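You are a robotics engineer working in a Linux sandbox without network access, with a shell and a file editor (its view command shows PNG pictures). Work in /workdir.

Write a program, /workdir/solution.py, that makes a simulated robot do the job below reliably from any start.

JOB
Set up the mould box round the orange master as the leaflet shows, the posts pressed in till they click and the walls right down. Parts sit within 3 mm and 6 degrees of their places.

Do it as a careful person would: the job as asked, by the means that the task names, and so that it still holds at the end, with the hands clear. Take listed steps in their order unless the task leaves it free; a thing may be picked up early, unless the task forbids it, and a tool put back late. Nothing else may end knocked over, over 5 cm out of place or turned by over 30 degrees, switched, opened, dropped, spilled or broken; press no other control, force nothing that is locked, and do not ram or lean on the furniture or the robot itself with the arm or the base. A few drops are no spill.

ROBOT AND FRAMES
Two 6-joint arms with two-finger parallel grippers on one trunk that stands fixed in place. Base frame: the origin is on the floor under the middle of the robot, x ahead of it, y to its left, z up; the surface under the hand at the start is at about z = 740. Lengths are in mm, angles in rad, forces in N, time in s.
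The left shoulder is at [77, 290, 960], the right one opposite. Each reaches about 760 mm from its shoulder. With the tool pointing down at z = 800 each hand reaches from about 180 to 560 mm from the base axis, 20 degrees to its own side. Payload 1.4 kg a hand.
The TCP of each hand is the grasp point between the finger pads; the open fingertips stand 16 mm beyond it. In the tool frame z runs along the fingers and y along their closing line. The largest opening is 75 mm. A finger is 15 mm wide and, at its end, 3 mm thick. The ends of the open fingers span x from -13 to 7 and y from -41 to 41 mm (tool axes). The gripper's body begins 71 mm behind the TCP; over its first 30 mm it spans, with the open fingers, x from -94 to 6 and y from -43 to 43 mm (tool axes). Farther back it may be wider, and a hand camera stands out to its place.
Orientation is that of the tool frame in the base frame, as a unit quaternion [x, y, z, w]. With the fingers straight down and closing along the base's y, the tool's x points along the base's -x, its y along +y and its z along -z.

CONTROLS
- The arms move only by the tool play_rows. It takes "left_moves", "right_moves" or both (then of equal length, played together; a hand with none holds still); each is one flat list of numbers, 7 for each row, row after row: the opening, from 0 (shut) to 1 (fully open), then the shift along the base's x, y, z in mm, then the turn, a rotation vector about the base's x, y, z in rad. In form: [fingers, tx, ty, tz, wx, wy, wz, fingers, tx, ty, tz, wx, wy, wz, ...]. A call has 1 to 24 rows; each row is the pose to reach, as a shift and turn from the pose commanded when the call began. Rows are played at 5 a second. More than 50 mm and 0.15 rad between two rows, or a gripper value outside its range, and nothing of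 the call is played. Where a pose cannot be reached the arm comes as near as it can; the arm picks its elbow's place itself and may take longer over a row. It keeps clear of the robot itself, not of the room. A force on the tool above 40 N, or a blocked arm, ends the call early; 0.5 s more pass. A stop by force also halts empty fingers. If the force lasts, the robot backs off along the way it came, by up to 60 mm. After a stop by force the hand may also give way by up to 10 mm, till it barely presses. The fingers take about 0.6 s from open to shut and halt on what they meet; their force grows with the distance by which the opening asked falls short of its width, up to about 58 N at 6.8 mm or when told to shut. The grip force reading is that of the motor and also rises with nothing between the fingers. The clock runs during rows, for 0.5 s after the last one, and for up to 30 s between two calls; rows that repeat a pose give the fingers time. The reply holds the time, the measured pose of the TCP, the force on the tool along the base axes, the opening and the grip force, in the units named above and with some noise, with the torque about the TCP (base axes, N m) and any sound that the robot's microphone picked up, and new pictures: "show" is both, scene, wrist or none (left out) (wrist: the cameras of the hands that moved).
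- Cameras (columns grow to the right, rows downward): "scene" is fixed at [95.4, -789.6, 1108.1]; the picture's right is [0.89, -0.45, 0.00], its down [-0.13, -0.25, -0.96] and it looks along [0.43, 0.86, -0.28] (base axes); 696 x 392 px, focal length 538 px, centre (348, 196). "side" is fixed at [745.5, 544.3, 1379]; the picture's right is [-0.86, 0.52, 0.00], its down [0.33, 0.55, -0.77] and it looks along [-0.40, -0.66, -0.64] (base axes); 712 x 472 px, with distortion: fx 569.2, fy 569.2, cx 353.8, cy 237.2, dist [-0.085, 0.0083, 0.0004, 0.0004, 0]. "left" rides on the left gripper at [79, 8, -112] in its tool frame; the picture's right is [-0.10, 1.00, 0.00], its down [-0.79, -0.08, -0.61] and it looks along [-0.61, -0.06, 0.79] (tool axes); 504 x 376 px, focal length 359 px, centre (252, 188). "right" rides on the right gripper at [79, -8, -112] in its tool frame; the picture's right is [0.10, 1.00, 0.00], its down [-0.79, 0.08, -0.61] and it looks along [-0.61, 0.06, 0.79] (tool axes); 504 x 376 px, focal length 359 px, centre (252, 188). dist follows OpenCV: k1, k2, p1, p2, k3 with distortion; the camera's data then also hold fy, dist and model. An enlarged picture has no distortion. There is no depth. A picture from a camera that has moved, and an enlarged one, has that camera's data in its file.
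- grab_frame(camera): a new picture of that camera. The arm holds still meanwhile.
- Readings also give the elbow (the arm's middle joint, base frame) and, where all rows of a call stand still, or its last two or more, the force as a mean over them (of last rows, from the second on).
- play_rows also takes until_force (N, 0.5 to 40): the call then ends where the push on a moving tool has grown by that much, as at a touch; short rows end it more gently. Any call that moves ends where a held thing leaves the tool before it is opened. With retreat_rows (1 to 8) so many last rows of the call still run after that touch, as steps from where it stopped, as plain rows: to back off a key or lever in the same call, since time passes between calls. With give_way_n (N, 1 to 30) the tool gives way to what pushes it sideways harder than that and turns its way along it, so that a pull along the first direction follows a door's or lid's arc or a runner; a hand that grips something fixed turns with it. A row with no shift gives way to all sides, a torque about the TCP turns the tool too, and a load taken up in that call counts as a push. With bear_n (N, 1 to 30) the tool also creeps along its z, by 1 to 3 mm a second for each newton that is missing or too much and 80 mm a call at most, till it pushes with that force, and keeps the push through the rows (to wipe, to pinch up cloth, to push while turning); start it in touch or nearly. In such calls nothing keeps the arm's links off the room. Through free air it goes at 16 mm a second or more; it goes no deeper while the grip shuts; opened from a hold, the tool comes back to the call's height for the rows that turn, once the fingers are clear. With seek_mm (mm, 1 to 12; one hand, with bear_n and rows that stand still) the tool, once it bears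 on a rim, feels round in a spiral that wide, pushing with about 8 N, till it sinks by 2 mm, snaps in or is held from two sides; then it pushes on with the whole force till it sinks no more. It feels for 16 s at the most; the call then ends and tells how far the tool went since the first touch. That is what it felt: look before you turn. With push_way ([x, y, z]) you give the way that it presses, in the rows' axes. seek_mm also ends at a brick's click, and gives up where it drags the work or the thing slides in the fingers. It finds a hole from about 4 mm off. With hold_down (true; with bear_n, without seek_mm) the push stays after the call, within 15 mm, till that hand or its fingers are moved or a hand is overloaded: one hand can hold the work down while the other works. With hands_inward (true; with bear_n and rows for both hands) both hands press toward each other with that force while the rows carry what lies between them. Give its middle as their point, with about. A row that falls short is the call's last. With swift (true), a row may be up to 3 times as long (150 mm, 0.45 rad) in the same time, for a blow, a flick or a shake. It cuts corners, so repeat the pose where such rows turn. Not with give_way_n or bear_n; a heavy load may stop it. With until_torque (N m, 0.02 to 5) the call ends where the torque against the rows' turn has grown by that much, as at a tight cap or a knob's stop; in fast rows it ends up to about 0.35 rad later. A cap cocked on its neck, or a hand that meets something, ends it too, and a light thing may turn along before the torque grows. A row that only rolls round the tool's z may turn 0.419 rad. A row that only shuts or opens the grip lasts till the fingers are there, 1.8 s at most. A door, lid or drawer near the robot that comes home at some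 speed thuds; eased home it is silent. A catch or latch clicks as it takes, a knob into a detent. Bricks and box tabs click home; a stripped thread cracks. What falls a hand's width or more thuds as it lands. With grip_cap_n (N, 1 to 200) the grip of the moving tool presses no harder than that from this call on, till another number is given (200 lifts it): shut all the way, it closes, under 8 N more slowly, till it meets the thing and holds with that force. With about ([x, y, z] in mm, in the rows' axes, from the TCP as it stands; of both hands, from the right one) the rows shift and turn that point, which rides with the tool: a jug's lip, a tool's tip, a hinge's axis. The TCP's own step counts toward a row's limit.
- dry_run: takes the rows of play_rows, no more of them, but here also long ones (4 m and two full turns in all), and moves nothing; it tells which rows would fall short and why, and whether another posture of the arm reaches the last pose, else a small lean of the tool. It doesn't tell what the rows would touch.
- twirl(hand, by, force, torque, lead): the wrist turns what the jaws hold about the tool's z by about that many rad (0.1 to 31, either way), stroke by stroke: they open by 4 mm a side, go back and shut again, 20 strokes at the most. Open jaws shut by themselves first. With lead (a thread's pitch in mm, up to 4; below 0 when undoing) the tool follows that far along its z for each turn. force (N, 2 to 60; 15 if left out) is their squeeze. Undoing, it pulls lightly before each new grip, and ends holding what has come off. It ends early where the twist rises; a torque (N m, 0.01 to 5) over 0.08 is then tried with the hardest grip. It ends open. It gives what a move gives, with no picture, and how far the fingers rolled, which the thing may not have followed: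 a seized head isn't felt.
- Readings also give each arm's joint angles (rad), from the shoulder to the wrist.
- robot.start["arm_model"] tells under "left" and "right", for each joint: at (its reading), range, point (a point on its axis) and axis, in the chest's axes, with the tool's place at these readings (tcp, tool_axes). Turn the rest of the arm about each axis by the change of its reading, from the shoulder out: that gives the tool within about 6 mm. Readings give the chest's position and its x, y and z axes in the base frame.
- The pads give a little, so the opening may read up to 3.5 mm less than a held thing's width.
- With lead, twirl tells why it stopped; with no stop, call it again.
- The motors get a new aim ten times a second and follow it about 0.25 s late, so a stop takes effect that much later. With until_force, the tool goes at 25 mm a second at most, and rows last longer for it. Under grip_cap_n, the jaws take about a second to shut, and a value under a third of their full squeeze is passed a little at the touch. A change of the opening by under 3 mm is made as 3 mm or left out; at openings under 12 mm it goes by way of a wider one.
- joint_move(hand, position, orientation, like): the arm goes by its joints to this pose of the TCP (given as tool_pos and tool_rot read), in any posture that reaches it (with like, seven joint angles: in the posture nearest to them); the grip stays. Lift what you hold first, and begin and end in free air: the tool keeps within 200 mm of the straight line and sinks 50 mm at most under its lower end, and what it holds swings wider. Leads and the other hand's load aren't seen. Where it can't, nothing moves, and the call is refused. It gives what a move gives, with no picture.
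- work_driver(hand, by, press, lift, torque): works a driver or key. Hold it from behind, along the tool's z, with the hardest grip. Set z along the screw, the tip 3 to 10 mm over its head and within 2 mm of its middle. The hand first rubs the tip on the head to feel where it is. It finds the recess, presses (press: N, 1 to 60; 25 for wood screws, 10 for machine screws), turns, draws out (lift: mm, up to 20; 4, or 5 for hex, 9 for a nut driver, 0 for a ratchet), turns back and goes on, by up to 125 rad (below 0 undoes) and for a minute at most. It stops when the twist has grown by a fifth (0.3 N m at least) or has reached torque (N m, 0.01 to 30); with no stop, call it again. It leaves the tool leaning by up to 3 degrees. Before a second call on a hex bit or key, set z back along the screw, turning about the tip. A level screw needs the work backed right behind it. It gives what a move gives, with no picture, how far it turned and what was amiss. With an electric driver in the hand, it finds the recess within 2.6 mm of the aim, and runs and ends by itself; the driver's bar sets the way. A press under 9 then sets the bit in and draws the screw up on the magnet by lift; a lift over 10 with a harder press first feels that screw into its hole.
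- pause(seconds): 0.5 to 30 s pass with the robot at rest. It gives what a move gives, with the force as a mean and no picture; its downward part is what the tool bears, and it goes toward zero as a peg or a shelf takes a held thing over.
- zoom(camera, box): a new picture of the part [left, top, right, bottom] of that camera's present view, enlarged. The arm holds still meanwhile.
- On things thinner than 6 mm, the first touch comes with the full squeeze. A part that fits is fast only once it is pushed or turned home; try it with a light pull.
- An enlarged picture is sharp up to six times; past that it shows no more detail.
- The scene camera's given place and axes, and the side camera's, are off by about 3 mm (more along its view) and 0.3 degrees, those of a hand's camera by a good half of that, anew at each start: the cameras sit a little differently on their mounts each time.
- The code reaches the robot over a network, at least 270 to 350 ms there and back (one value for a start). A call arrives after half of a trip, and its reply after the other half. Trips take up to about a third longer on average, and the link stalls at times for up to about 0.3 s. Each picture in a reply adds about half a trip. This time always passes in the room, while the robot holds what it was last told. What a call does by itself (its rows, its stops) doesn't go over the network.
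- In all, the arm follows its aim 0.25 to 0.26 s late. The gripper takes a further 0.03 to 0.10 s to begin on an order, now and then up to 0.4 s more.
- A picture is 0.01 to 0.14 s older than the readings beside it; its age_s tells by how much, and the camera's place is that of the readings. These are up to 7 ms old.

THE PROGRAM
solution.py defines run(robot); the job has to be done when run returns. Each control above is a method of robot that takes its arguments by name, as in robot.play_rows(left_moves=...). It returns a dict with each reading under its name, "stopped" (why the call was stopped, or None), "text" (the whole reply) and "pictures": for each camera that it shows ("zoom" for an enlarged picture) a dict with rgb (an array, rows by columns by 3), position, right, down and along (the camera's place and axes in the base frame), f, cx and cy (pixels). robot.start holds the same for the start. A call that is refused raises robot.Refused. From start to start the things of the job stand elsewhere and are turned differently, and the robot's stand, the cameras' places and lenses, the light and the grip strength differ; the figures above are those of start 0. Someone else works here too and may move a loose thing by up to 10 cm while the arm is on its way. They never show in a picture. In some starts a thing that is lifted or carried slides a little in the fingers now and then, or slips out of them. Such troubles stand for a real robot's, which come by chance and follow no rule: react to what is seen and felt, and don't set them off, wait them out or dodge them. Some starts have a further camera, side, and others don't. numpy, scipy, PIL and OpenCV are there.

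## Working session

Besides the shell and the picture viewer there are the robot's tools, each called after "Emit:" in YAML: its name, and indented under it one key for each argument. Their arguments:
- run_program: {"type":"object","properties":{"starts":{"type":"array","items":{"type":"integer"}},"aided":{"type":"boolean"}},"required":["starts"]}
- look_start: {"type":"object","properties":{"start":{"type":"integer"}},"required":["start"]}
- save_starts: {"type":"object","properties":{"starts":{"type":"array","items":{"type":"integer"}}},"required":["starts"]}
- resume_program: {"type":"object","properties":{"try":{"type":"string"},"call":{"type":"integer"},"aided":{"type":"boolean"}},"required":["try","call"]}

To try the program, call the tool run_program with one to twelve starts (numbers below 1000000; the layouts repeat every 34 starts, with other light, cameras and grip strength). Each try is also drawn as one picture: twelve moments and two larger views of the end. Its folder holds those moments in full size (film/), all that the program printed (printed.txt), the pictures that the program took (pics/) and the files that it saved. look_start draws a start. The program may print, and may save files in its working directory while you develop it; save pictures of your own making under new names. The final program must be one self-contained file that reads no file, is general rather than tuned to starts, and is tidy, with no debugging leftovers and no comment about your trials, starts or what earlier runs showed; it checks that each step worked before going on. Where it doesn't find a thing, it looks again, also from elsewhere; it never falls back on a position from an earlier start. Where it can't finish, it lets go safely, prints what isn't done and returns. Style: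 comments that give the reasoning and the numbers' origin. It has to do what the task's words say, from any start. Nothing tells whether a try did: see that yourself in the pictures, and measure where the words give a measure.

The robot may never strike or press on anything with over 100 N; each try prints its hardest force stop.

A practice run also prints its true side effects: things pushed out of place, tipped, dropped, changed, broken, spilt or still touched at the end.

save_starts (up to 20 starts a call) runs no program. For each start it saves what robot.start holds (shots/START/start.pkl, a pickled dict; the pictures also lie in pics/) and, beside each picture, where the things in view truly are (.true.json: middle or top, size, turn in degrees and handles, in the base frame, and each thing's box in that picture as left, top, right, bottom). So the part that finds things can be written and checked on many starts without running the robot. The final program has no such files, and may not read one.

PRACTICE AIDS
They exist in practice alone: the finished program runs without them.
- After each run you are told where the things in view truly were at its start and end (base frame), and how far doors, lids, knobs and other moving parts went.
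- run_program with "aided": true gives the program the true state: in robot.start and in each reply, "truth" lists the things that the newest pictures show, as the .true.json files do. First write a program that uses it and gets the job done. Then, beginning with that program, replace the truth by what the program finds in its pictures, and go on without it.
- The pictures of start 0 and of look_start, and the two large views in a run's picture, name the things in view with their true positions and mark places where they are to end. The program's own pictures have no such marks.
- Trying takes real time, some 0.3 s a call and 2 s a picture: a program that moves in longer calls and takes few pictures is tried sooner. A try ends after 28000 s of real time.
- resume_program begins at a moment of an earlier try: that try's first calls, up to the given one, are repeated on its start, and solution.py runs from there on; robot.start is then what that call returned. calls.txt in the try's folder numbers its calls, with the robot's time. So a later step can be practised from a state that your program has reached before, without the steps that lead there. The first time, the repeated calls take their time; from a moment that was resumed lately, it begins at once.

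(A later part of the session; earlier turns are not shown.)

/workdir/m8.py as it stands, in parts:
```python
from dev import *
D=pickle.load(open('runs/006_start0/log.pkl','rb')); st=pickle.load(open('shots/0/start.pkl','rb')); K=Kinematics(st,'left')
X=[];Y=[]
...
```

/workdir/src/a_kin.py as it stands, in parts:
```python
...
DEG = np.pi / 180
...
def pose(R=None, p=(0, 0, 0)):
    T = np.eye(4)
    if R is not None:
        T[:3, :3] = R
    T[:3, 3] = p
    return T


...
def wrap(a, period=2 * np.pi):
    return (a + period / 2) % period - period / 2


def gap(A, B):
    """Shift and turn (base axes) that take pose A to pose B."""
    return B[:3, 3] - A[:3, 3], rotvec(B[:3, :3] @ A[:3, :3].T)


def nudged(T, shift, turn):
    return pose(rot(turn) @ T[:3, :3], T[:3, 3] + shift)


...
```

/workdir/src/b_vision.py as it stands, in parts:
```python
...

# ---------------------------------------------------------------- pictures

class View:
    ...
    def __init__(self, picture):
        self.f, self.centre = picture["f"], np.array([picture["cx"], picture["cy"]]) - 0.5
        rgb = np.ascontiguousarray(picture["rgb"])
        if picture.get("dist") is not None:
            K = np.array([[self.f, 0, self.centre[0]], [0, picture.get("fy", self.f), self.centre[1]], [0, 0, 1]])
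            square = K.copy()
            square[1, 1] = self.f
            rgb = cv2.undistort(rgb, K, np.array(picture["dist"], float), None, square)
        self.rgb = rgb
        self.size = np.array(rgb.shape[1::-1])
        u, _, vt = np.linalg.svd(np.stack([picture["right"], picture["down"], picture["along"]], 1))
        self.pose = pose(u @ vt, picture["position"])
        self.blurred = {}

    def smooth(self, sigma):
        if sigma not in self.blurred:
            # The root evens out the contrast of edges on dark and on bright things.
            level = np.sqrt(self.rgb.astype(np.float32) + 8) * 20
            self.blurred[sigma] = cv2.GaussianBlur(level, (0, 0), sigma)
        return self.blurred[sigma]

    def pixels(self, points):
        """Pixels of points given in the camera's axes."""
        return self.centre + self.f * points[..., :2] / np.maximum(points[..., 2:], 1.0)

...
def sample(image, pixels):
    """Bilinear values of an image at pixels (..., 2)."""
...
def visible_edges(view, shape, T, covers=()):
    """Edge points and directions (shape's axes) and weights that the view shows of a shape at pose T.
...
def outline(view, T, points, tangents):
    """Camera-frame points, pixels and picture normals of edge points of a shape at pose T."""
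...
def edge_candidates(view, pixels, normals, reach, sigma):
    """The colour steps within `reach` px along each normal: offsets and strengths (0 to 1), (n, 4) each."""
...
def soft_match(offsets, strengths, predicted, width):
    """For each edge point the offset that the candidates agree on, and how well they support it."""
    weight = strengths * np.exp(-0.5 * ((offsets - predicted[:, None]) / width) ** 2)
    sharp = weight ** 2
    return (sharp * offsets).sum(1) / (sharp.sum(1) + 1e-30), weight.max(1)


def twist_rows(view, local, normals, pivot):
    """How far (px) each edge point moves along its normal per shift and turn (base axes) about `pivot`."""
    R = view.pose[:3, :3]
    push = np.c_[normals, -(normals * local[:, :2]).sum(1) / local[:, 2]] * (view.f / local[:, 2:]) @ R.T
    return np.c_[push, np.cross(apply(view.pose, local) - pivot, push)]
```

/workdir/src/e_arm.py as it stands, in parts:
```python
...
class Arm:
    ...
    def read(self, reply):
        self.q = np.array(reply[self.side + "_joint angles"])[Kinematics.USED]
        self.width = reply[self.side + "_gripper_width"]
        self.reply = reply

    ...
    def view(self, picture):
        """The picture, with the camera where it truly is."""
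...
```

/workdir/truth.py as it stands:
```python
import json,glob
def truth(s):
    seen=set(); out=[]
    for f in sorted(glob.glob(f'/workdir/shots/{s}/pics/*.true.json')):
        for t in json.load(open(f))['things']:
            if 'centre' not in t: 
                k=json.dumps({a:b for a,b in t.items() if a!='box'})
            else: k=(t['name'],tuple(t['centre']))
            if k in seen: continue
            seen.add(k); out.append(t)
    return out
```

Emit:
run_program:
  starts: [35,36,37,38,39,40,41,42,43,44,45,46]
  aided: true

```text
start 35: the program ran to its end; ended at 122 s after 61 calls; force stops 0; side effects: none; picture: runs/009_start35/film.png
truly, at the start (base frame, mm): mould base plate middle [397.0, -4.0, 752.0], turned 161.0 degrees; fluted master model middle [564.0, 156.0, 756.0], turned 128.0 degrees; long white wall middle [448.0, -191.0, 774.0], turned -114.0 degrees; notched blue wall middle [492.0, -210.0, 774.0], turned -114.0 degrees; long white wall middle [536.0, -230.0, 774.0], turned -114.0 degrees; notched blue wall middle [580.0, -249.0, 774.0], turned -114.0 degrees; yellow bridge bar middle [585.0, -41.0, 749.0], turned -76.0 degrees; red pouring funnel middle [677.0, 235.0, 763.0], turned 45.0 degrees; slotted corner post middle [366.0, 222.0, 750.0], turned 125.0 degrees; slotted corner post middle [360.0, 163.0, 750.0], turned 147.0 degrees; slotted corner post middle [479.0, 270.0, 750.0], turned 139.0 degrees; slotted corner post middle [478.0, 164.0, 783.0], turned -90.0 degrees; wall holder middle [514.0, -220.0, 750.0], turned -114.0 degrees; small orange stud middle [441.0, -378.0, 760.0], turned -90.0 degrees; small orange stud middle [483.0, -378.0, 760.0], turned -90.0 degrees; large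 teal stud middle [441.0, -420.0, 760.0], turned -90.0 degrees
truly, at the end (base frame, mm): mould base plate middle [397.0, -4.0, 752.0], turned 161.0 degrees; fluted master model middle [564.0, 156.0, 756.0], turned 128.0 degrees; long white wall middle [448.0, -191.0, 774.0], turned -114.0 degrees; notched blue wall middle [492.0, -210.0, 774.0], turned -114.0 degrees; long white wall middle [536.0, -230.0, 774.0], turned -114.0 degrees; notched blue wall middle [580.0, -249.0, 774.0], turned -114.0 degrees; yellow bridge bar middle [585.0, -41.0, 749.0], turned -76.0 degrees; red pouring funnel middle [677.0, 235.0, 763.0], turned 45.0 degrees; slotted corner post middle [366.0, 222.0, 750.0], turned 125.0 degrees; slotted corner post middle [360.0, 163.0, 750.0], turned 147.0 degrees; slotted corner post middle [479.0, 270.0, 750.0], turned 139.0 degrees; slotted corner post middle [478.0, 164.0, 783.0], turned -90.0 degrees; large teal stud middle [441.0, -420.0, 760.0], turned -90.0 degrees; small orange stud middle [441.0, -462.0, 760.0], turned -90.0 degrees; small orange stud middle [441.0, -378.0, 760.0], turned -90.0 degrees; stud holder middle [462.0, -420.0, 749.0], turned -90.0 degrees
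cpu 1 s, wall 33 s, 61 calls {'play_rows': [33, 21.8], 'joint_move': [2, 0.4], 'grab_frame': [26, 9.8]}

start 36: the program ran to its end; ended at 118 s after 61 calls; force stops 0; side effects: none; picture: runs/009_start36/film.png
truly, at the start (base frame, mm): mould base plate middle [454.0, 16.0, 752.0], turned -99.0 degrees; fluted master model middle [481.0, 328.0, 756.0], turned 88.0 degrees; long white wall middle [474.0, -179.0, 774.0], turned -91.0 degrees; notched blue wall middle [522.0, -180.0, 774.0], turned -91.0 degrees; long white wall middle [570.0, -181.0, 774.0], turned -91.0 degrees; notched blue wall middle [618.0, -182.0, 774.0], turned -91.0 degrees; yellow bridge bar middle [634.0, 117.0, 749.0], turned -139.0 degrees; red pouring funnel middle [627.0, 333.0, 763.0], turned 174.0 degrees; slotted corner post middle [326.0, 202.0, 750.0], turned 104.0 degrees; slotted corner post middle [381.0, 168.0, 750.0], turned 88.0 degrees; slotted corner post middle [488.0, 230.0, 783.0], turned -90.0 degrees; slotted corner post middle [488.0, 178.0, 783.0], turned -90.0 degrees; teal t-shirt middle [371.0, 739.0, 766.0], its own corners (two of the hem, then the upper outer ends) [[389.0, 731.0, 741.0], [355.0, 790.0, 741.0], [333.0, 826.0, 745.0], [437.0, 666.0, 741.0]], the middle of its top edge [370.0, 854.0, 741.0], 24% lying open; small orange stud middle [441.0, -462.0, 760.0], turned -90.0 degrees; large teal stud middle [441.0, -420.0, 760.0], turned -90.0 degrees; small orange stud middle [441.0, -378.0, 760.0], turned -90.0 degrees
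truly, at the end (base frame, mm): mould base plate middle [454.0, 16.0, 752.0], turned -99.0 degrees; fluted master model middle [481.0, 328.0, 756.0], turned 88.0 degrees; long white wall middle [474.0, -179.0, 774.0], turned -91.0 degrees; notched blue wall middle [522.0, -180.0, 774.0], turned -91.0 degrees; long white wall middle [570.0, -181.0, 774.0], turned -91.0 degrees; notched blue wall middle [618.0, -182.0, 774.0], turned -91.0 degrees; yellow bridge bar middle [634.0, 117.0, 749.0], turned -139.0 degrees; red pouring funnel middle [627.0, 333.0, 763.0], turned 174.0 degrees; slotted corner post middle [326.0, 202.0, 750.0], turned 104.0 degrees; slotted corner post middle [381.0, 168.0, 750.0], turned 88.0 degrees; slotted corner post middle [488.0, 230.0, 783.0], turned -90.0 degrees; slotted corner post middle [488.0, 178.0, 783.0], turned -90.0 degrees; large teal stud middle [441.0, -420.0, 760.0], turned -90.0 degrees; small orange stud middle [441.0, -462.0, 760.0], turned -90.0 degrees; small orange stud middle [441.0, -378.0, 760.0], turned -90.0 degrees; stud holder middle [462.0, -420.0, 749.0], turned -90.0 degrees
cpu 1 s, wall 32 s, 61 calls {'play_rows': [33, 20.0], 'joint_move': [2, 0.4], 'grab_frame': [26, 11.0]}

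start 37: the program ran to its end; ended at 117 s after 61 calls; force stops 0; side effects: none; picture: runs/009_start37/film.png
truly, at the start (base frame, mm): mould base plate middle [402.0, 6.0, 752.0], turned -36.0 degrees; fluted master model middle [687.0, 232.0, 756.0], turned -91.0 degrees; long white wall middle [441.0, -178.0, 774.0], turned -92.0 degrees; notched blue wall middle [489.0, -179.0, 774.0], turned -92.0 degrees; long white wall middle [537.0, -180.0, 774.0], turned -92.0 degrees; notched blue wall middle [585.0, -181.0, 774.0], turned -92.0 degrees; yellow bridge bar middle [616.0, -12.0, 749.0], turned 9.0 degrees; red pouring funnel middle [481.0, 398.0, 763.0], turned 51.0 degrees; slotted corner post middle [393.0, 212.0, 750.0], turned 130.0 degrees; slotted corner post middle [373.0, 163.0, 750.0], turned -76.0 degrees; slotted corner post middle [490.0, 249.0, 783.0], turned -76.0 degrees; slotted corner post middle [502.0, 198.0, 783.0], turned -76.0 degrees; small orange stud middle [491.0, -462.0, 760.0], turned -90.0 degrees; large teal stud middle [491.0, -420.0, 760.0], turned -90.0 degrees; small orange stud middle [491.0, -378.0, 760.0], turned -90.0 degrees; stud holder middle [512.0, -420.0, 749.0], turned -90.0 degrees
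truly, at the end (base frame, mm): mould base plate middle [402.0, 6.0, 752.0], turned -36.0 degrees; fluted master model middle [687.0, 232.0, 756.0], turned -91.0 degrees; long white wall middle [441.0, -178.0, 774.0], turned -92.0 degrees; notched blue wall middle [489.0, -179.0, 774.0], turned -92.0 degrees; long white wall middle [537.0, -180.0, 774.0], turned -92.0 degrees; notched blue wall middle [585.0, -181.0, 774.0], turned -92.0 degrees; yellow bridge bar middle [616.0, -12.0, 749.0], turned 9.0 degrees; red pouring funnel middle [481.0, 398.0, 763.0], turned 51.0 degrees; slotted corner post middle [393.0, 212.0, 750.0], turned 130.0 degrees; slotted corner post middle [373.0, 163.0, 750.0], turned -76.0 degrees; slotted corner post middle [490.0, 249.0, 783.0], turned -76.0 degrees; slotted corner post middle [502.0, 198.0, 783.0], turned -76.0 degrees; large teal stud middle [491.0, -420.0, 760.0], turned -90.0 degrees; small orange stud middle [491.0, -462.0, 760.0], turned -90.0 degrees; small orange stud middle [491.0, -378.0, 760.0], turned -90.0 degrees; stud holder middle [512.0, -420.0, 749.0], turned -90.0 degrees
cpu 1 s, wall 31 s, 61 calls {'play_rows': [33, 21.1], 'joint_move': [2, 0.4], 'grab_frame': [26, 9.6]}

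start 38: the program ran to its end; ended at 121 s after 61 calls; force stops 0; side effects: none; picture: runs/009_start38/film.png
truly, at the start (base frame, mm): mould base plate middle [468.0, 40.0, 752.0], turned -85.0 degrees; fluted master model middle [423.0, 410.0, 756.0], turned -152.0 degrees; long white wall middle [505.0, -130.0, 774.0], turned -107.0 degrees; notched blue wall middle [551.0, -144.0, 774.0], turned -107.0 degrees; long white wall middle [597.0, -158.0, 774.0], turned -107.0 degrees; notched blue wall middle [643.0, -173.0, 774.0], turned -107.0 degrees; yellow bridge bar middle [611.0, 217.0, 749.0], turned -157.0 degrees; red pouring funnel middle [614.0, 378.0, 763.0], turned 7.0 degrees; slotted corner post middle [348.0, 259.0, 750.0], turned -101.0 degrees; slotted corner post middle [325.0, 158.0, 750.0], turned 98.0 degrees; slotted corner post middle [495.0, 300.0, 783.0], turned -93.0 degrees; slotted corner post middle [492.0, 248.0, 783.0], turned -93.0 degrees; small orange stud middle [441.0, -412.0, 760.0], turned -90.0 degrees; post holder middle [468.0, 275.0, 750.0], turned -93.0 degrees; large teal stud middle [441.0, -370.0, 760.0], turned -90.0 degrees; small orange stud middle [441.0, -328.0, 760.0], turned -90.0 degrees
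truly, at the end (base frame, mm): mould base plate middle [468.0, 40.0, 752.0], turned -85.0 degrees; fluted master model middle [423.0, 410.0, 756.0], turned -152.0 degrees; long white wall middle [505.0, -130.0, 774.0], turned -107.0 degrees; notched blue wall middle [551.0, -144.0, 774.0], turned -107.0 degrees; long white wall middle [597.0, -158.0, 774.0], turned -107.0 degrees; notched blue wall middle [643.0, -173.0, 774.0], turned -107.0 degrees; yellow bridge bar middle [611.0, 217.0, 749.0], turned -157.0 degrees; red pouring funnel middle [614.0, 378.0, 763.0], turned 7.0 degrees; slotted corner post middle [348.0, 259.0, 750.0], turned -101.0 degrees; slotted corner post middle [325.0, 158.0, 750.0], turned 98.0 degrees; slotted corner post middle [495.0, 300.0, 783.0], turned -93.0 degrees; slotted corner post middle [492.0, 248.0, 783.0], turned -93.0 degrees; small orange stud middle [441.0, -412.0, 760.0], turned -90.0 degrees; large teal stud middle [441.0, -370.0, 760.0], turned -90.0 degrees; small orange stud middle [441.0, -328.0, 760.0], turned -90.0 degrees; large teal stud middle [483.0, -412.0, 760.0], turned -90.0 degrees
cpu 1 s, wall 32 s, 61 calls {'play_rows': [33, 20.9], 'joint_move': [2, 0.4], 'grab_frame': [26, 10.6]}

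start 39: the program ran to its end; ended at 122 s after 61 calls; force stops 0; side effects: none; picture: runs/009_start39/film.png
truly, at the start (base frame, mm): mould base plate middle [340.0, -98.0, 752.0], turned 26.0 degrees; fluted master model middle [305.0, 178.0, 756.0], turned 118.0 degrees; long white wall middle [313.0, -284.0, 774.0], turned -87.0 degrees; notched blue wall middle [361.0, -282.0, 774.0], turned -87.0 degrees; long white wall middle [409.0, -279.0, 774.0], turned -87.0 degrees; notched blue wall middle [457.0, -277.0, 774.0], turned -87.0 degrees; yellow bridge bar middle [584.0, -42.0, 749.0], turned 160.0 degrees; red pouring funnel middle [519.0, -144.0, 763.0], turned 49.0 degrees; slotted corner post middle [426.0, 102.0, 783.0], turned -87.0 degrees; slotted corner post middle [429.0, 50.0, 783.0], turned -87.0 degrees; slotted corner post middle [452.0, 180.0, 750.0], turned -75.0 degrees; slotted corner post middle [481.0, 54.0, 783.0], turned -87.0 degrees; wall holder middle [385.0, -280.0, 750.0], turned -87.0 degrees; teal t-shirt middle [371.0, 639.0, 766.0], its own corners (two of the hem, then the upper outer ends) [[389.0, 631.0, 741.0], [355.0, 690.0, 741.0], [333.0, 726.0, 745.0], [437.0, 566.0, 741.0]], the middle of its top edge [371.0, 754.0, 741.0], 24% lying open; small orange stud middle [441.0, -478.0, 760.0], turned -90.0 degrees; small orange stud middle [483.0, -478.0, 760.0], turned -90.0 degrees
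truly, at the end (base frame, mm): mould base plate middle [340.0, -98.0, 752.0], turned 26.0 degrees; fluted master model middle [305.0, 178.0, 756.0], turned 118.0 degrees; long white wall middle [313.0, -284.0, 774.0], turned -87.0 degrees; notched blue wall middle [361.0, -282.0, 774.0], turned -87.0 degrees; long white wall middle [409.0, -279.0, 774.0], turned -87.0 degrees; notched blue wall middle [457.0, -277.0, 774.0], turned -87.0 degrees; yellow bridge bar middle [584.0, -42.0, 749.0], turned 160.0 degrees; red pouring funnel middle [519.0, -144.0, 763.0], turned 49.0 degrees; slotted corner post middle [426.0, 102.0, 783.0], turned -87.0 degrees; slotted corner post middle [429.0, 50.0, 783.0], turned -87.0 degrees; slotted corner post middle [452.0, 180.0, 750.0], turned -75.0 degrees; slotted corner post middle [481.0, 54.0, 783.0], turned -87.0 degrees; small orange stud middle [441.0, -478.0, 760.0], turned -90.0 degrees; large teal stud middle [441.0, -520.0, 760.0], turned -90.0 degrees; wall holder middle [385.0, -280.0, 750.0], turned -87.0 degrees; small orange stud middle [441.0, -562.0, 760.0], turned -90.0 degrees
cpu 1 s, wall 34 s, 61 calls {'play_rows': [33, 21.5], 'joint_move': [2, 0.4], 'grab_frame': [26, 11.3]}

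start 40: the program ran to its end; ended at 120 s after 61 calls; force stops 0; side effects: none; picture: runs/009_start40/film.png
truly, at the start (base frame, mm): mould base plate middle [481.0, 24.0, 752.0], turned 3.0 degrees; fluted master model middle [561.0, 161.0, 756.0], turned 68.0 degrees; long white wall middle [331.0, -194.0, 774.0], turned -65.0 degrees; notched blue wall middle [374.0, -173.0, 774.0], turned -65.0 degrees; long white wall middle [417.0, -152.0, 774.0], turned -65.0 degrees; notched blue wall middle [461.0, -132.0, 774.0], turned -65.0 degrees; yellow bridge bar middle [588.0, -159.0, 749.0], turned 83.0 degrees; red pouring funnel middle [361.0, 325.0, 763.0], turned -13.0 degrees; slotted corner post middle [424.0, 205.0, 783.0], turned -92.0 degrees; slotted corner post middle [334.0, 186.0, 750.0], turned -134.0 degrees; slotted corner post middle [476.0, 203.0, 783.0], turned -92.0 degrees; slotted corner post middle [474.0, 151.0, 783.0], turned -92.0 degrees; wall holder middle [396.0, -163.0, 750.0], turned -65.0 degrees; post holder middle [449.0, 178.0, 750.0], turned -92.0 degrees; small orange stud middle [441.0, -378.0, 760.0], turned -90.0 degrees; small orange stud middle [483.0, -378.0, 760.0], turned -90.0 degrees
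truly, at the end (base frame, mm): mould base plate middle [481.0, 24.0, 752.0], turned 3.0 degrees; fluted master model middle [561.0, 161.0, 756.0], turned 68.0 degrees; long white wall middle [331.0, -194.0, 774.0], turned -65.0 degrees; notched blue wall middle [374.0, -173.0, 774.0], turned -65.0 degrees; long white wall middle [417.0, -152.0, 774.0], turned -65.0 degrees; notched blue wall middle [461.0, -132.0, 774.0], turned -65.0 degrees; yellow bridge bar middle [588.0, -159.0, 749.0], turned 83.0 degrees; red pouring funnel middle [361.0, 325.0, 763.0], turned -13.0 degrees; slotted corner post middle [424.0, 205.0, 783.0], turned -92.0 degrees; slotted corner post middle [334.0, 186.0, 750.0], turned -134.0 degrees; slotted corner post middle [476.0, 203.0, 783.0], turned -92.0 degrees; slotted corner post middle [474.0, 151.0, 783.0], turned -92.0 degrees; large teal stud middle [441.0, -420.0, 760.0], turned -90.0 degrees; small orange stud middle [441.0, -462.0, 760.0], turned -90.0 degrees; small orange stud middle [441.0, -378.0, 760.0], turned -90.0 degrees; stud holder middle [462.0, -420.0, 749.0], turned -90.0 degrees
cpu 1 s, wall 33 s, 61 calls {'play_rows': [33, 21.1], 'joint_move': [2, 0.4], 'grab_frame': [26, 10.9]}

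start 41: the program ran to its end; ended at 118 s after 61 calls; force stops 0; side effects: none; picture: runs/009_start41/film.png
truly, at the start (base frame, mm): mould base plate middle [361.0, 34.0, 752.0], turned 180.0 degrees; fluted master model middle [368.0, 417.0, 756.0], turned -22.0 degrees; long white wall middle [387.0, -158.0, 774.0], turned -95.0 degrees; notched blue wall middle [435.0, -162.0, 774.0], turned -95.0 degrees; long white wall middle [483.0, -166.0, 774.0], turned -95.0 degrees; notched blue wall middle [531.0, -170.0, 774.0], turned -95.0 degrees; yellow bridge bar middle [543.0, 119.0, 749.0], turned -27.0 degrees; red pouring funnel middle [507.0, 22.0, 763.0], turned -55.0 degrees; slotted corner post middle [400.0, 280.0, 750.0], turned 61.0 degrees; slotted corner post middle [327.0, 197.0, 750.0], turned -150.0 degrees; slotted corner post middle [465.0, 304.0, 750.0], turned -174.0 degrees; slotted corner post middle [490.0, 207.0, 783.0], turned -94.0 degrees; small orange stud middle [441.0, -412.0, 760.0], turned -90.0 degrees; large teal stud middle [441.0, -370.0, 760.0], turned -90.0 degrees; small orange stud middle [441.0, -328.0, 760.0], turned -90.0 degrees; large teal stud middle [483.0, -412.0, 760.0], turned -90.0 degrees
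truly, at the end (base frame, mm): mould base plate middle [361.0, 34.0, 752.0], turned 180.0 degrees; fluted master model middle [368.0, 417.0, 756.0], turned -22.0 degrees; long white wall middle [387.0, -158.0, 774.0], turned -95.0 degrees; notched blue wall middle [435.0, -162.0, 774.0], turned -95.0 degrees; long white wall middle [483.0, -166.0, 774.0], turned -95.0 degrees; notched blue wall middle [531.0, -170.0, 774.0], turned -95.0 degrees; yellow bridge bar middle [543.0, 119.0, 749.0], turned -27.0 degrees; red pouring funnel middle [507.0, 22.0, 763.0], turned -55.0 degrees; slotted corner post middle [400.0, 280.0, 750.0], turned 61.0 degrees; slotted corner post middle [327.0, 197.0, 750.0], turned -150.0 degrees; slotted corner post middle [465.0, 304.0, 750.0], turned -174.0 degrees; slotted corner post middle [490.0, 207.0, 783.0], turned -94.0 degrees; small orange stud middle [441.0, -412.0, 760.0], turned -90.0 degrees; large teal stud middle [441.0, -370.0, 760.0], turned -90.0 degrees; small orange stud middle [441.0, -328.0, 760.0], turned -90.0 degrees; large teal stud middle [483.0, -412.0, 760.0], turned -90.0 degrees
cpu 1 s, wall 32 s, 61 calls {'play_rows': [33, 20.9], 'joint_move': [2, 0.4], 'grab_frame': [26, 9.8]}

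start 42: the program ran to its end; ended at 121 s after 61 calls; force stops 0; side effects: none; picture: runs/009_start42/film.png
truly, at the start (base frame, mm): mould base plate middle [391.0, 7.0, 752.0], turned -36.0 degrees; fluted master model middle [573.0, 332.0, 756.0], turned 160.0 degrees; long white wall middle [458.0, -200.0, 774.0], turned -83.0 degrees; notched blue wall middle [506.0, -194.0, 774.0], turned -83.0 degrees; long white wall middle [553.0, -189.0, 774.0], turned -83.0 degrees; notched blue wall middle [601.0, -183.0, 774.0], turned -83.0 degrees; yellow bridge bar middle [581.0, 20.0, 749.0], turned -42.0 degrees; red pouring funnel middle [661.0, 162.0, 772.0], turned -70.0 degrees; slotted corner post middle [369.0, 295.0, 750.0], turned 54.0 degrees; slotted corner post middle [365.0, 185.0, 750.0], turned -45.0 degrees; slotted corner post middle [452.0, 264.0, 750.0], turned 0.0 degrees; slotted corner post middle [478.0, 164.0, 783.0], turned -90.0 degrees; small orange stud middle [441.0, -462.0, 760.0], turned -90.0 degrees; large teal stud middle [441.0, -420.0, 760.0], turned -90.0 degrees; small orange stud middle [441.0, -378.0, 760.0], turned -90.0 degrees; stud holder middle [462.0, -420.0, 749.0], turned -90.0 degrees
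truly, at the end (base frame, mm): mould base plate middle [391.0, 7.0, 752.0], turned -36.0 degrees; fluted master model middle [573.0, 332.0, 756.0], turned 160.0 degrees; long white wall middle [458.0, -200.0, 774.0], turned -83.0 degrees; notched blue wall middle [506.0, -194.0, 774.0], turned -83.0 degrees; long white wall middle [553.0, -189.0, 774.0], turned -83.0 degrees; notched blue wall middle [601.0, -183.0, 774.0], turned -83.0 degrees; yellow bridge bar middle [581.0, 20.0, 749.0], turned -42.0 degrees; red pouring funnel middle [661.0, 162.0, 772.0], turned -70.0 degrees; slotted corner post middle [369.0, 295.0, 750.0], turned 54.0 degrees; slotted corner post middle [365.0, 185.0, 750.0], turned -45.0 degrees; slotted corner post middle [452.0, 264.0, 750.0], turned 0.0 degrees; slotted corner post middle [478.0, 164.0, 783.0], turned -90.0 degrees; large teal stud middle [441.0, -420.0, 760.0], turned -90.0 degrees; small orange stud middle [441.0, -462.0, 760.0], turned -90.0 degrees; small orange stud middle [441.0, -378.0, 760.0], turned -90.0 degrees; stud holder middle [462.0, -420.0, 749.0], turned -90.0 degrees
cpu 1 s, wall 33 s, 61 calls {'play_rows': [33, 21.1], 'joint_move': [2, 0.4], 'grab_frame': [26, 11.3]}

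start 43: the program ran to its end; ended at 121 s after 61 calls; force stops 0; side effects: none; picture: runs/009_start43/film.png
truly, at the start (base frame, mm): mould base plate middle [431.0, 63.0, 752.0], turned -89.0 degrees; fluted master model middle [556.0, 11.0, 756.0], turned 83.0 degrees; long white wall middle [391.0, -164.0, 774.0], turned -66.0 degrees; notched blue wall middle [435.0, -144.0, 774.0], turned -66.0 degrees; long white wall middle [479.0, -125.0, 774.0], turned -66.0 degrees; notched blue wall middle [523.0, -106.0, 774.0], turned -66.0 degrees; yellow bridge bar middle [587.0, 129.0, 749.0], turned 72.0 degrees; red pouring funnel middle [471.0, 357.0, 763.0], turned -68.0 degrees; slotted corner post middle [346.0, 309.0, 750.0], turned -114.0 degrees; slotted corner post middle [335.0, 196.0, 750.0], turned -45.0 degrees; slotted corner post middle [473.0, 262.0, 783.0], turned -94.0 degrees; slotted corner post middle [469.0, 210.0, 783.0], turned -94.0 degrees; wall holder middle [457.0, -135.0, 750.0], turned -66.0 degrees; small orange stud middle [441.0, -328.0, 760.0], turned -90.0 degrees; post holder middle [445.0, 238.0, 750.0], turned -94.0 degrees; small orange stud middle [483.0, -328.0, 760.0], turned -90.0 degrees
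truly, at the end (base frame, mm): mould base plate middle [431.0, 63.0, 752.0], turned -89.0 degrees; fluted master model middle [556.0, 11.0, 756.0], turned 83.0 degrees; long white wall middle [391.0, -164.0, 774.0], turned -66.0 degrees; notched blue wall middle [435.0, -144.0, 774.0], turned -66.0 degrees; long white wall middle [479.0, -125.0, 774.0], turned -66.0 degrees; notched blue wall middle [523.0, -106.0, 774.0], turned -66.0 degrees; yellow bridge bar middle [587.0, 129.0, 749.0], turned 72.0 degrees; red pouring funnel middle [471.0, 357.0, 763.0], turned -68.0 degrees; slotted corner post middle [346.0, 309.0, 750.0], turned -114.0 degrees; slotted corner post middle [335.0, 196.0, 750.0], turned -45.0 degrees; slotted corner post middle [473.0, 262.0, 783.0], turned -94.0 degrees; slotted corner post middle [469.0, 210.0, 783.0], turned -94.0 degrees; small orange stud middle [441.0, -412.0, 760.0], turned -90.0 degrees; large teal stud middle [441.0, -370.0, 760.0], turned -90.0 degrees; small orange stud middle [441.0, -328.0, 760.0], turned -90.0 degrees; large teal stud middle [483.0, -412.0, 760.0], turned -90.0 degrees
cpu 1 s, wall 33 s, 61 calls {'play_rows': [33, 21.2], 'joint_move': [2, 0.4], 'grab_frame': [26, 11.4]}

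start 44: the program ran to its end; ended at 121 s after 61 calls; force stops 0; side effects: none; picture: runs/009_start44/film.png
truly, at the start (base frame, mm): mould base plate middle [338.0, -34.0, 752.0], turned 35.0 degrees; fluted master model middle [566.0, 27.0, 756.0], turned 134.0 degrees; long white wall middle [483.0, -278.0, 774.0], turned -73.0 degrees; notched blue wall middle [529.0, -264.0, 774.0], turned -73.0 degrees; long white wall middle [575.0, -249.0, 774.0], turned -73.0 degrees; notched blue wall middle [621.0, -235.0, 774.0], turned -73.0 degrees; yellow bridge bar middle [543.0, -131.0, 749.0], turned -2.0 degrees; red pouring funnel middle [538.0, 325.0, 763.0], turned 49.0 degrees; slotted corner post middle [431.0, 230.0, 750.0], turned -23.0 degrees; slotted corner post middle [357.0, 126.0, 750.0], turned -160.0 degrees; slotted corner post middle [482.0, 182.0, 783.0], turned -93.0 degrees; slotted corner post middle [480.0, 131.0, 783.0], turned -93.0 degrees; post holder middle [455.0, 158.0, 750.0], turned -93.0 degrees; small orange stud middle [441.0, -428.0, 760.0], turned -90.0 degrees; wall holder middle [552.0, -256.0, 750.0], turned -73.0 degrees; small orange stud middle [483.0, -428.0, 760.0], turned -90.0 degrees
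truly, at the end (base frame, mm): mould base plate middle [338.0, -34.0, 752.0], turned 35.0 degrees; fluted master model middle [566.0, 27.0, 756.0], turned 134.0 degrees; long white wall middle [483.0, -278.0, 774.0], turned -73.0 degrees; notched blue wall middle [529.0, -264.0, 774.0], turned -73.0 degrees; long white wall middle [575.0, -249.0, 774.0], turned -73.0 degrees; notched blue wall middle [621.0, -235.0, 774.0], turned -73.0 degrees; yellow bridge bar middle [543.0, -131.0, 749.0], turned -2.0 degrees; red pouring funnel middle [538.0, 325.0, 763.0], turned 49.0 degrees; slotted corner post middle [431.0, 230.0, 750.0], turned -23.0 degrees; slotted corner post middle [357.0, 126.0, 750.0], turned -160.0 degrees; slotted corner post middle [482.0, 182.0, 783.0], turned -93.0 degrees; slotted corner post middle [480.0, 131.0, 783.0], turned -93.0 degrees; small orange stud middle [441.0, -428.0, 760.0], turned -90.0 degrees; large teal stud middle [441.0, -470.0, 760.0], turned -90.0 degrees; small orange stud middle [441.0, -512.0, 760.0], turned -90.0 degrees; stud holder middle [462.0, -470.0, 749.0], turned -90.0 degrees
cpu 1 s, wall 33 s, 61 calls {'play_rows': [33, 20.4], 'joint_move': [2, 0.4], 'grab_frame': [26, 10.9]}

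start 45: the program ran to its end; ended at 119 s after 61 calls; force stops 0; side effects: none; picture: runs/009_start45/film.png
truly, at the start (base frame, mm): mould base plate middle [426.0, 35.0, 752.0], turned -1.0 degrees; fluted master model middle [680.0, 208.0, 756.0], turned -115.0 degrees; long white wall middle [448.0, -126.0, 774.0], turned -87.0 degrees; notched blue wall middle [496.0, -124.0, 774.0], turned -87.0 degrees; long white wall middle [544.0, -121.0, 774.0], turned -87.0 degrees; notched blue wall middle [592.0, -118.0, 774.0], turned -87.0 degrees; yellow bridge bar middle [616.0, 88.0, 749.0], turned 83.0 degrees; red pouring funnel middle [662.0, 391.0, 763.0], turned -11.0 degrees; slotted corner post middle [397.0, 249.0, 750.0], turned -35.0 degrees; slotted corner post middle [429.0, 158.0, 750.0], turned -19.0 degrees; slotted corner post middle [521.0, 315.0, 750.0], turned -11.0 degrees; slotted corner post middle [538.0, 204.0, 783.0], turned -84.0 degrees; post holder middle [509.0, 227.0, 750.0], turned -84.0 degrees; small orange stud middle [491.0, -412.0, 760.0], turned -90.0 degrees; large teal stud middle [491.0, -370.0, 760.0], turned -90.0 degrees; small orange stud middle [491.0, -328.0, 760.0], turned -90.0 degrees
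truly, at the end (base frame, mm): mould base plate middle [426.0, 35.0, 752.0], turned -1.0 degrees; fluted master model middle [680.0, 208.0, 756.0], turned -115.0 degrees; long white wall middle [448.0, -126.0, 774.0], turned -87.0 degrees; notched blue wall middle [496.0, -124.0, 774.0], turned -87.0 degrees; long white wall middle [544.0, -121.0, 774.0], turned -87.0 degrees; notched blue wall middle [592.0, -118.0, 774.0], turned -87.0 degrees; yellow bridge bar middle [616.0, 88.0, 749.0], turned 83.0 degrees; red pouring funnel middle [662.0, 391.0, 763.0], turned -11.0 degrees; slotted corner post middle [397.0, 249.0, 750.0], turned -35.0 degrees; slotted corner post middle [429.0, 158.0, 750.0], turned -19.0 degrees; slotted corner post middle [521.0, 315.0, 750.0], turned -11.0 degrees; slotted corner post middle [538.0, 204.0, 783.0], turned -84.0 degrees; small orange stud middle [491.0, -412.0, 760.0], turned -90.0 degrees; large teal stud middle [491.0, -370.0, 760.0], turned -90.0 degrees; small orange stud middle [491.0, -328.0, 760.0], turned -90.0 degrees; stud holder middle [512.0, -370.0, 749.0], turned -90.0 degrees
cpu 1 s, wall 32 s, 61 calls {'play_rows': [33, 20.5], 'joint_move': [2, 0.4], 'grab_frame': [26, 11.0]}

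start 46: the program ran to its end; ended at 118 s after 61 calls; force stops 0; side effects: none; picture: runs/009_start46/film.png
truly, at the start (base frame, mm): mould base plate middle [461.0, -16.0, 752.0], turned 170.0 degrees; fluted master model middle [690.0, 116.0, 756.0], turned -43.0 degrees; long white wall middle [456.0, -181.0, 774.0], turned -109.0 degrees; notched blue wall middle [502.0, -196.0, 774.0], turned -109.0 degrees; long white wall middle [547.0, -212.0, 774.0], turned -109.0 degrees; notched blue wall middle [593.0, -227.0, 774.0], turned -109.0 degrees; yellow bridge bar middle [734.0, -240.0, 749.0], turned -126.0 degrees; red pouring funnel middle [418.0, 129.0, 763.0], turned -168.0 degrees; slotted corner post middle [397.0, 275.0, 750.0], turned 34.0 degrees; slotted corner post middle [527.0, 132.0, 783.0], turned -96.0 degrees; slotted corner post middle [504.0, 329.0, 750.0], turned 84.0 degrees; slotted corner post middle [578.0, 126.0, 783.0], turned -96.0 degrees; wall holder middle [525.0, -204.0, 750.0], turned -109.0 degrees; small orange stud middle [491.0, -378.0, 760.0], turned -90.0 degrees; large teal stud middle [491.0, -420.0, 760.0], turned -90.0 degrees; small orange stud middle [533.0, -378.0, 760.0], turned -90.0 degrees
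truly, at the end (base frame, mm): mould base plate middle [461.0, -16.0, 752.0], turned 170.0 degrees; fluted master model middle [690.0, 116.0, 756.0], turned -43.0 degrees; long white wall middle [456.0, -181.0, 774.0], turned -109.0 degrees; notched blue wall middle [502.0, -196.0, 774.0], turned -109.0 degrees; long white wall middle [547.0, -212.0, 774.0], turned -109.0 degrees; notched blue wall middle [593.0, -227.0, 774.0], turned -109.0 degrees; yellow bridge bar middle [734.0, -240.0, 749.0], turned -126.0 degrees; red pouring funnel middle [418.0, 129.0, 763.0], turned -168.0 degrees; slotted corner post middle [397.0, 275.0, 750.0], turned 34.0 degrees; slotted corner post middle [527.0, 132.0, 783.0], turned -96.0 degrees; slotted corner post middle [504.0, 329.0, 750.0], turned 84.0 degrees; slotted corner post middle [578.0, 126.0, 783.0], turned -96.0 degrees; large teal stud middle [491.0, -420.0, 760.0], turned -90.0 degrees; small orange stud middle [491.0, -462.0, 760.0], turned -90.0 degrees; small orange stud middle [491.0, -378.0, 760.0], turned -90.0 degrees; stud holder middle [512.0, -420.0, 749.0], turned -90.0 degrees
cpu 1 s, wall 33 s, 61 calls {'play_rows': [33, 21.2], 'joint_move': [2, 0.4], 'grab_frame': [26, 10.6]}
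```

```bash
cd /workdir && cat >> src/b_vision.py <<'E'


def fit(view, shape, T, spread, reach, covers=(), axes=np.eye(3)):
    """The pose near T at which a shape's edges lie on the picture's, and the share of them that do.

    `spread` says how far off T may be: shifts (mm) along `axes`, then turns (degrees) about them.
    `reach` (mm) is how far from the shape's edges the picture's are sought at first.
    """
    frame = np.kron(np.eye(2), axes)
    prior = frame @ np.diag((np.array(spread) * [1, 1, 1, DEG, DEG, DEG]) ** -2.0) @ frame.T
    middle = shape.points.mean(0)
    first = T = T @ pose(None, middle)
    scale = view.f / np.linalg.norm(T[:3, 3] - view.pose[:3, 3])
    finest = max(2.0, 0.6 * scale)
    widest = max(reach * scale, finest)
    support = 0.0
    for span in [*np.geomspace(widest, finest, 2 + int(2 * np.log(widest / finest))), finest]:
        points, tangents, weights = visible_edges(view, shape, T @ pose(None, -middle), [*view.covers, *covers])
        if len(points) < 12:
            return first @ pose(None, -middle), 0.0
        local, pixels, normals = outline(view, T, points - middle, tangents)
        rows = twist_rows(view, local, normals, T[:3, 3])
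        offsets, strengths = edge_candidates(view, pixels, normals, span, max(0.7, round(min(span / 6, 3) * 2) / 2))
        step = np.zeros(6)
        for width in np.geomspace(0.6 * span, 0.28 * span, 4):
            found, agreed = soft_match(offsets, strengths, rows @ step, width)
            # Neighbouring points err alike, so an outline is worth about 40 separate ones at most.
            trust = weights * agreed / width ** 2 / max(1, weights.sum() / 40)
            step = np.linalg.solve(prior + rows.T @ (rows * trust[:, None]),
                                   prior @ np.r_[gap(T, first)] + rows.T @ (trust * found))
        T = nudged(T, step[:3], step[3:])
        support = (weights * agreed).sum() / weights.sum()
    return T @ pose(None, -middle), support
E
python3 - <<'E'
s=open('/workdir/src/b_vision.py').read()
s=s.replace('''        self.blurred = {}
''','''        self.blurred, self.maps, self.covers = {}, {}, []
''')
s=s.replace('''    def pixels(self, points):''','''    def edge_map(self, blur):
        """For 8 directions of an edge's normal: how near (0 to 1) each pixel is to a clear edge, on a scale of `blur` px."""
        if blur not in self.maps:
            level = self.smooth(1.0)
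            gx, gy = (cv2.Sobel(level, -1, *order, ksize=1, scale=0.5) for order in ((1, 0), (0, 1)))
            xx, yy, xy = (gx * gx).sum(2), (gy * gy).sum(2), (gx * gy).sum(2)
            angle, slope = 0.5 * np.arctan2(2 * xy, xx - yy), np.sqrt((xx + yy + np.hypot(xx - yy, 2 * xy)) / 2)
            here, across = np.dstack(np.meshgrid(*map(np.arange, self.size))), np.dstack([np.cos(angle), np.sin(angle)])
            crest = (slope >= sample(slope, here + across)) & (slope >= sample(slope, here - across))
            strength = crest * slope ** 2 / (slope ** 2 + 5.0 ** 2)
            layers = [(strength * np.exp(-0.5 * (wrap(angle - k * np.pi / 8, np.pi) / 0.28) ** 2)).astype(np.float32) for k in range(8)]
            fall = np.exp(-0.5 * (np.arange(-2 * blur, 2 * blur + 1) / blur) ** 2)
            for axis in (1, 2):
                layers = np.max([w * np.roll(layers, k - 2 * blur, axis) for k, w in enumerate(fall.astype(np.float32))], 0)
            self.maps[blur] = layers
        return self.maps[blur]

    def pixels(self, points):''')
open('/workdir/src/b_vision.py','w').write(s)
E
cat > data.py <<'E'
from feas import *
class Fake:
    def __init__(s,start): s.start=start
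def load_run(d):
    D=pickle.load(open(d+'/log.pkl','rb')); by={}
    for f in glob.glob(d+'/pics/*.png'):
        a=np.array(Image.open(f).convert('RGB')); by[hashlib.md5(a.tobytes()).hexdigest()]=(a,f)
    for name,kw,r in D['log']:
        for p in (r.get('pictures') or {}).values():
            if p['rgb'] in by: p['rgb'],p['file']=by[p['rgb']]
    return D
def all_truth(D):
    seen={}
    for name,kw,r in D['log']:
        for t in r.get('truth') or []:
            if 'size' in t: seen[(t['name'],tuple(np.round(np.array(t['centre'])/8)))]=t
    out=[]
    for t in seen.values():
        if not any(o['name']==t['name'] and np.linalg.norm(np.subtract(o['centre'],t['centre']))<5 for o in out): out.append(t)
    return out
RUNS=sorted(glob.glob('runs/00[89]_start*'))
E
cat > t1.py <<'E'
from data import *
for d in RUNS[:13:2]:
    D=load_run(d); rows=[]
    for name,kw,r in D['log']:
        if name=='grab_frame':
            p=r['pictures'][kw['camera']]; a=np.log(cv2.GaussianBlur(p['rgb'].astype(np.float32),(0,0),1)+4)
            u=a[...,0]-a[...,1]; v=a[...,2]-a[...,1]; m=(u>0)&(u<0.4)&(v<-0.12)&(v>-0.65)&(a[...,1]>4.4)
            g=a[300:330,40:70].reshape(-1,3).mean(0)
            rows.append([np.median(u[m]),np.median(v[m]),np.median(a[...,1][m]),m.mean(),g[0]-g[1],g[2]-g[1],g[1]])
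    rows=np.array(rows)
    for h in (rows[:13],rows[13:]): print(d,h.min(0),h.max(0))
print(len(all_truth(D)))
E
python3 t1.py
```

```text
runs/008_start34 [ 0.12 -0.25  5.08  0.33  0.01 -0.03  4.28] [ 0.14 -0.19  5.39  0.67  0.04  0.02  4.56]
runs/008_start34 [ 0.12 -0.23  5.22  0.34  0.01 -0.06  4.09] [ 0.14 -0.18  5.39  0.61  0.08  0.04  4.47]
runs/009_start36 [ 0.1  -0.3   5.2   0.36  0.05 -0.1   4.29] [ 0.17 -0.25  5.45  0.68  0.08 -0.05  4.61]
runs/009_start36 [ 0.15 -0.28  5.16  0.37  0.05 -0.1   4.12] [ 0.17 -0.23  5.33  0.63  0.1  -0.04  4.36]
runs/009_start38 [ 0.16 -0.3   5.07  0.35  0.05 -0.1   4.09] [ 0.18 -0.24  5.18  0.66  0.09 -0.03  4.31]
runs/009_start38 [ 0.11 -0.27  5.1   0.33 -0.01 -0.08  4.12] [ 0.13 -0.23  5.25  0.66  0.05  0.    4.36]
runs/009_start40 [ 0.13 -0.27  5.25  0.33  0.04 -0.08  4.31] [ 0.16 -0.21  5.41  0.67  0.08 -0.03  4.55]
runs/009_start40 [ 0.02 -0.24  5.22  0.29 -0.02 -0.07  4.44] [ 0.12 -0.18  5.54  0.64  0.03  0.03  4.65]
runs/009_start42 [ 0.1  -0.26  5.16  0.38 -0.01 -0.04  4.18] [ 0.13 -0.21  5.38  0.67  0.02  0.01  4.49]
runs/009_start42 [ 0.16 -0.28  5.1   0.36  0.05 -0.04  4.2 ] [ 0.17 -0.23  5.3   0.59  0.07 -0.01  4.47]
runs/009_start44 [ 0.1  -0.3   5.11  0.41  0.01 -0.08  4.18] [ 0.14 -0.24  5.44  0.67  0.04 -0.04  4.54]
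runs/009_start44 [ 0.09 -0.27  5.23  0.37  0.   -0.1   4.11] [ 0.12 -0.23  5.45  0.59  0.05 -0.03  4.36]
runs/009_start46 [ 0.11 -0.25  5.02  0.37 -0.01 -0.03  4.09] [ 0.13 -0.2   5.31  0.68  0.02  0.01  4.45]
runs/009_start46 [ 0.13 -0.26  5.09  0.36  0.   -0.05  4.16] [ 0.14 -0.22  5.36  0.64  0.05  0.02  4.43]
21
```

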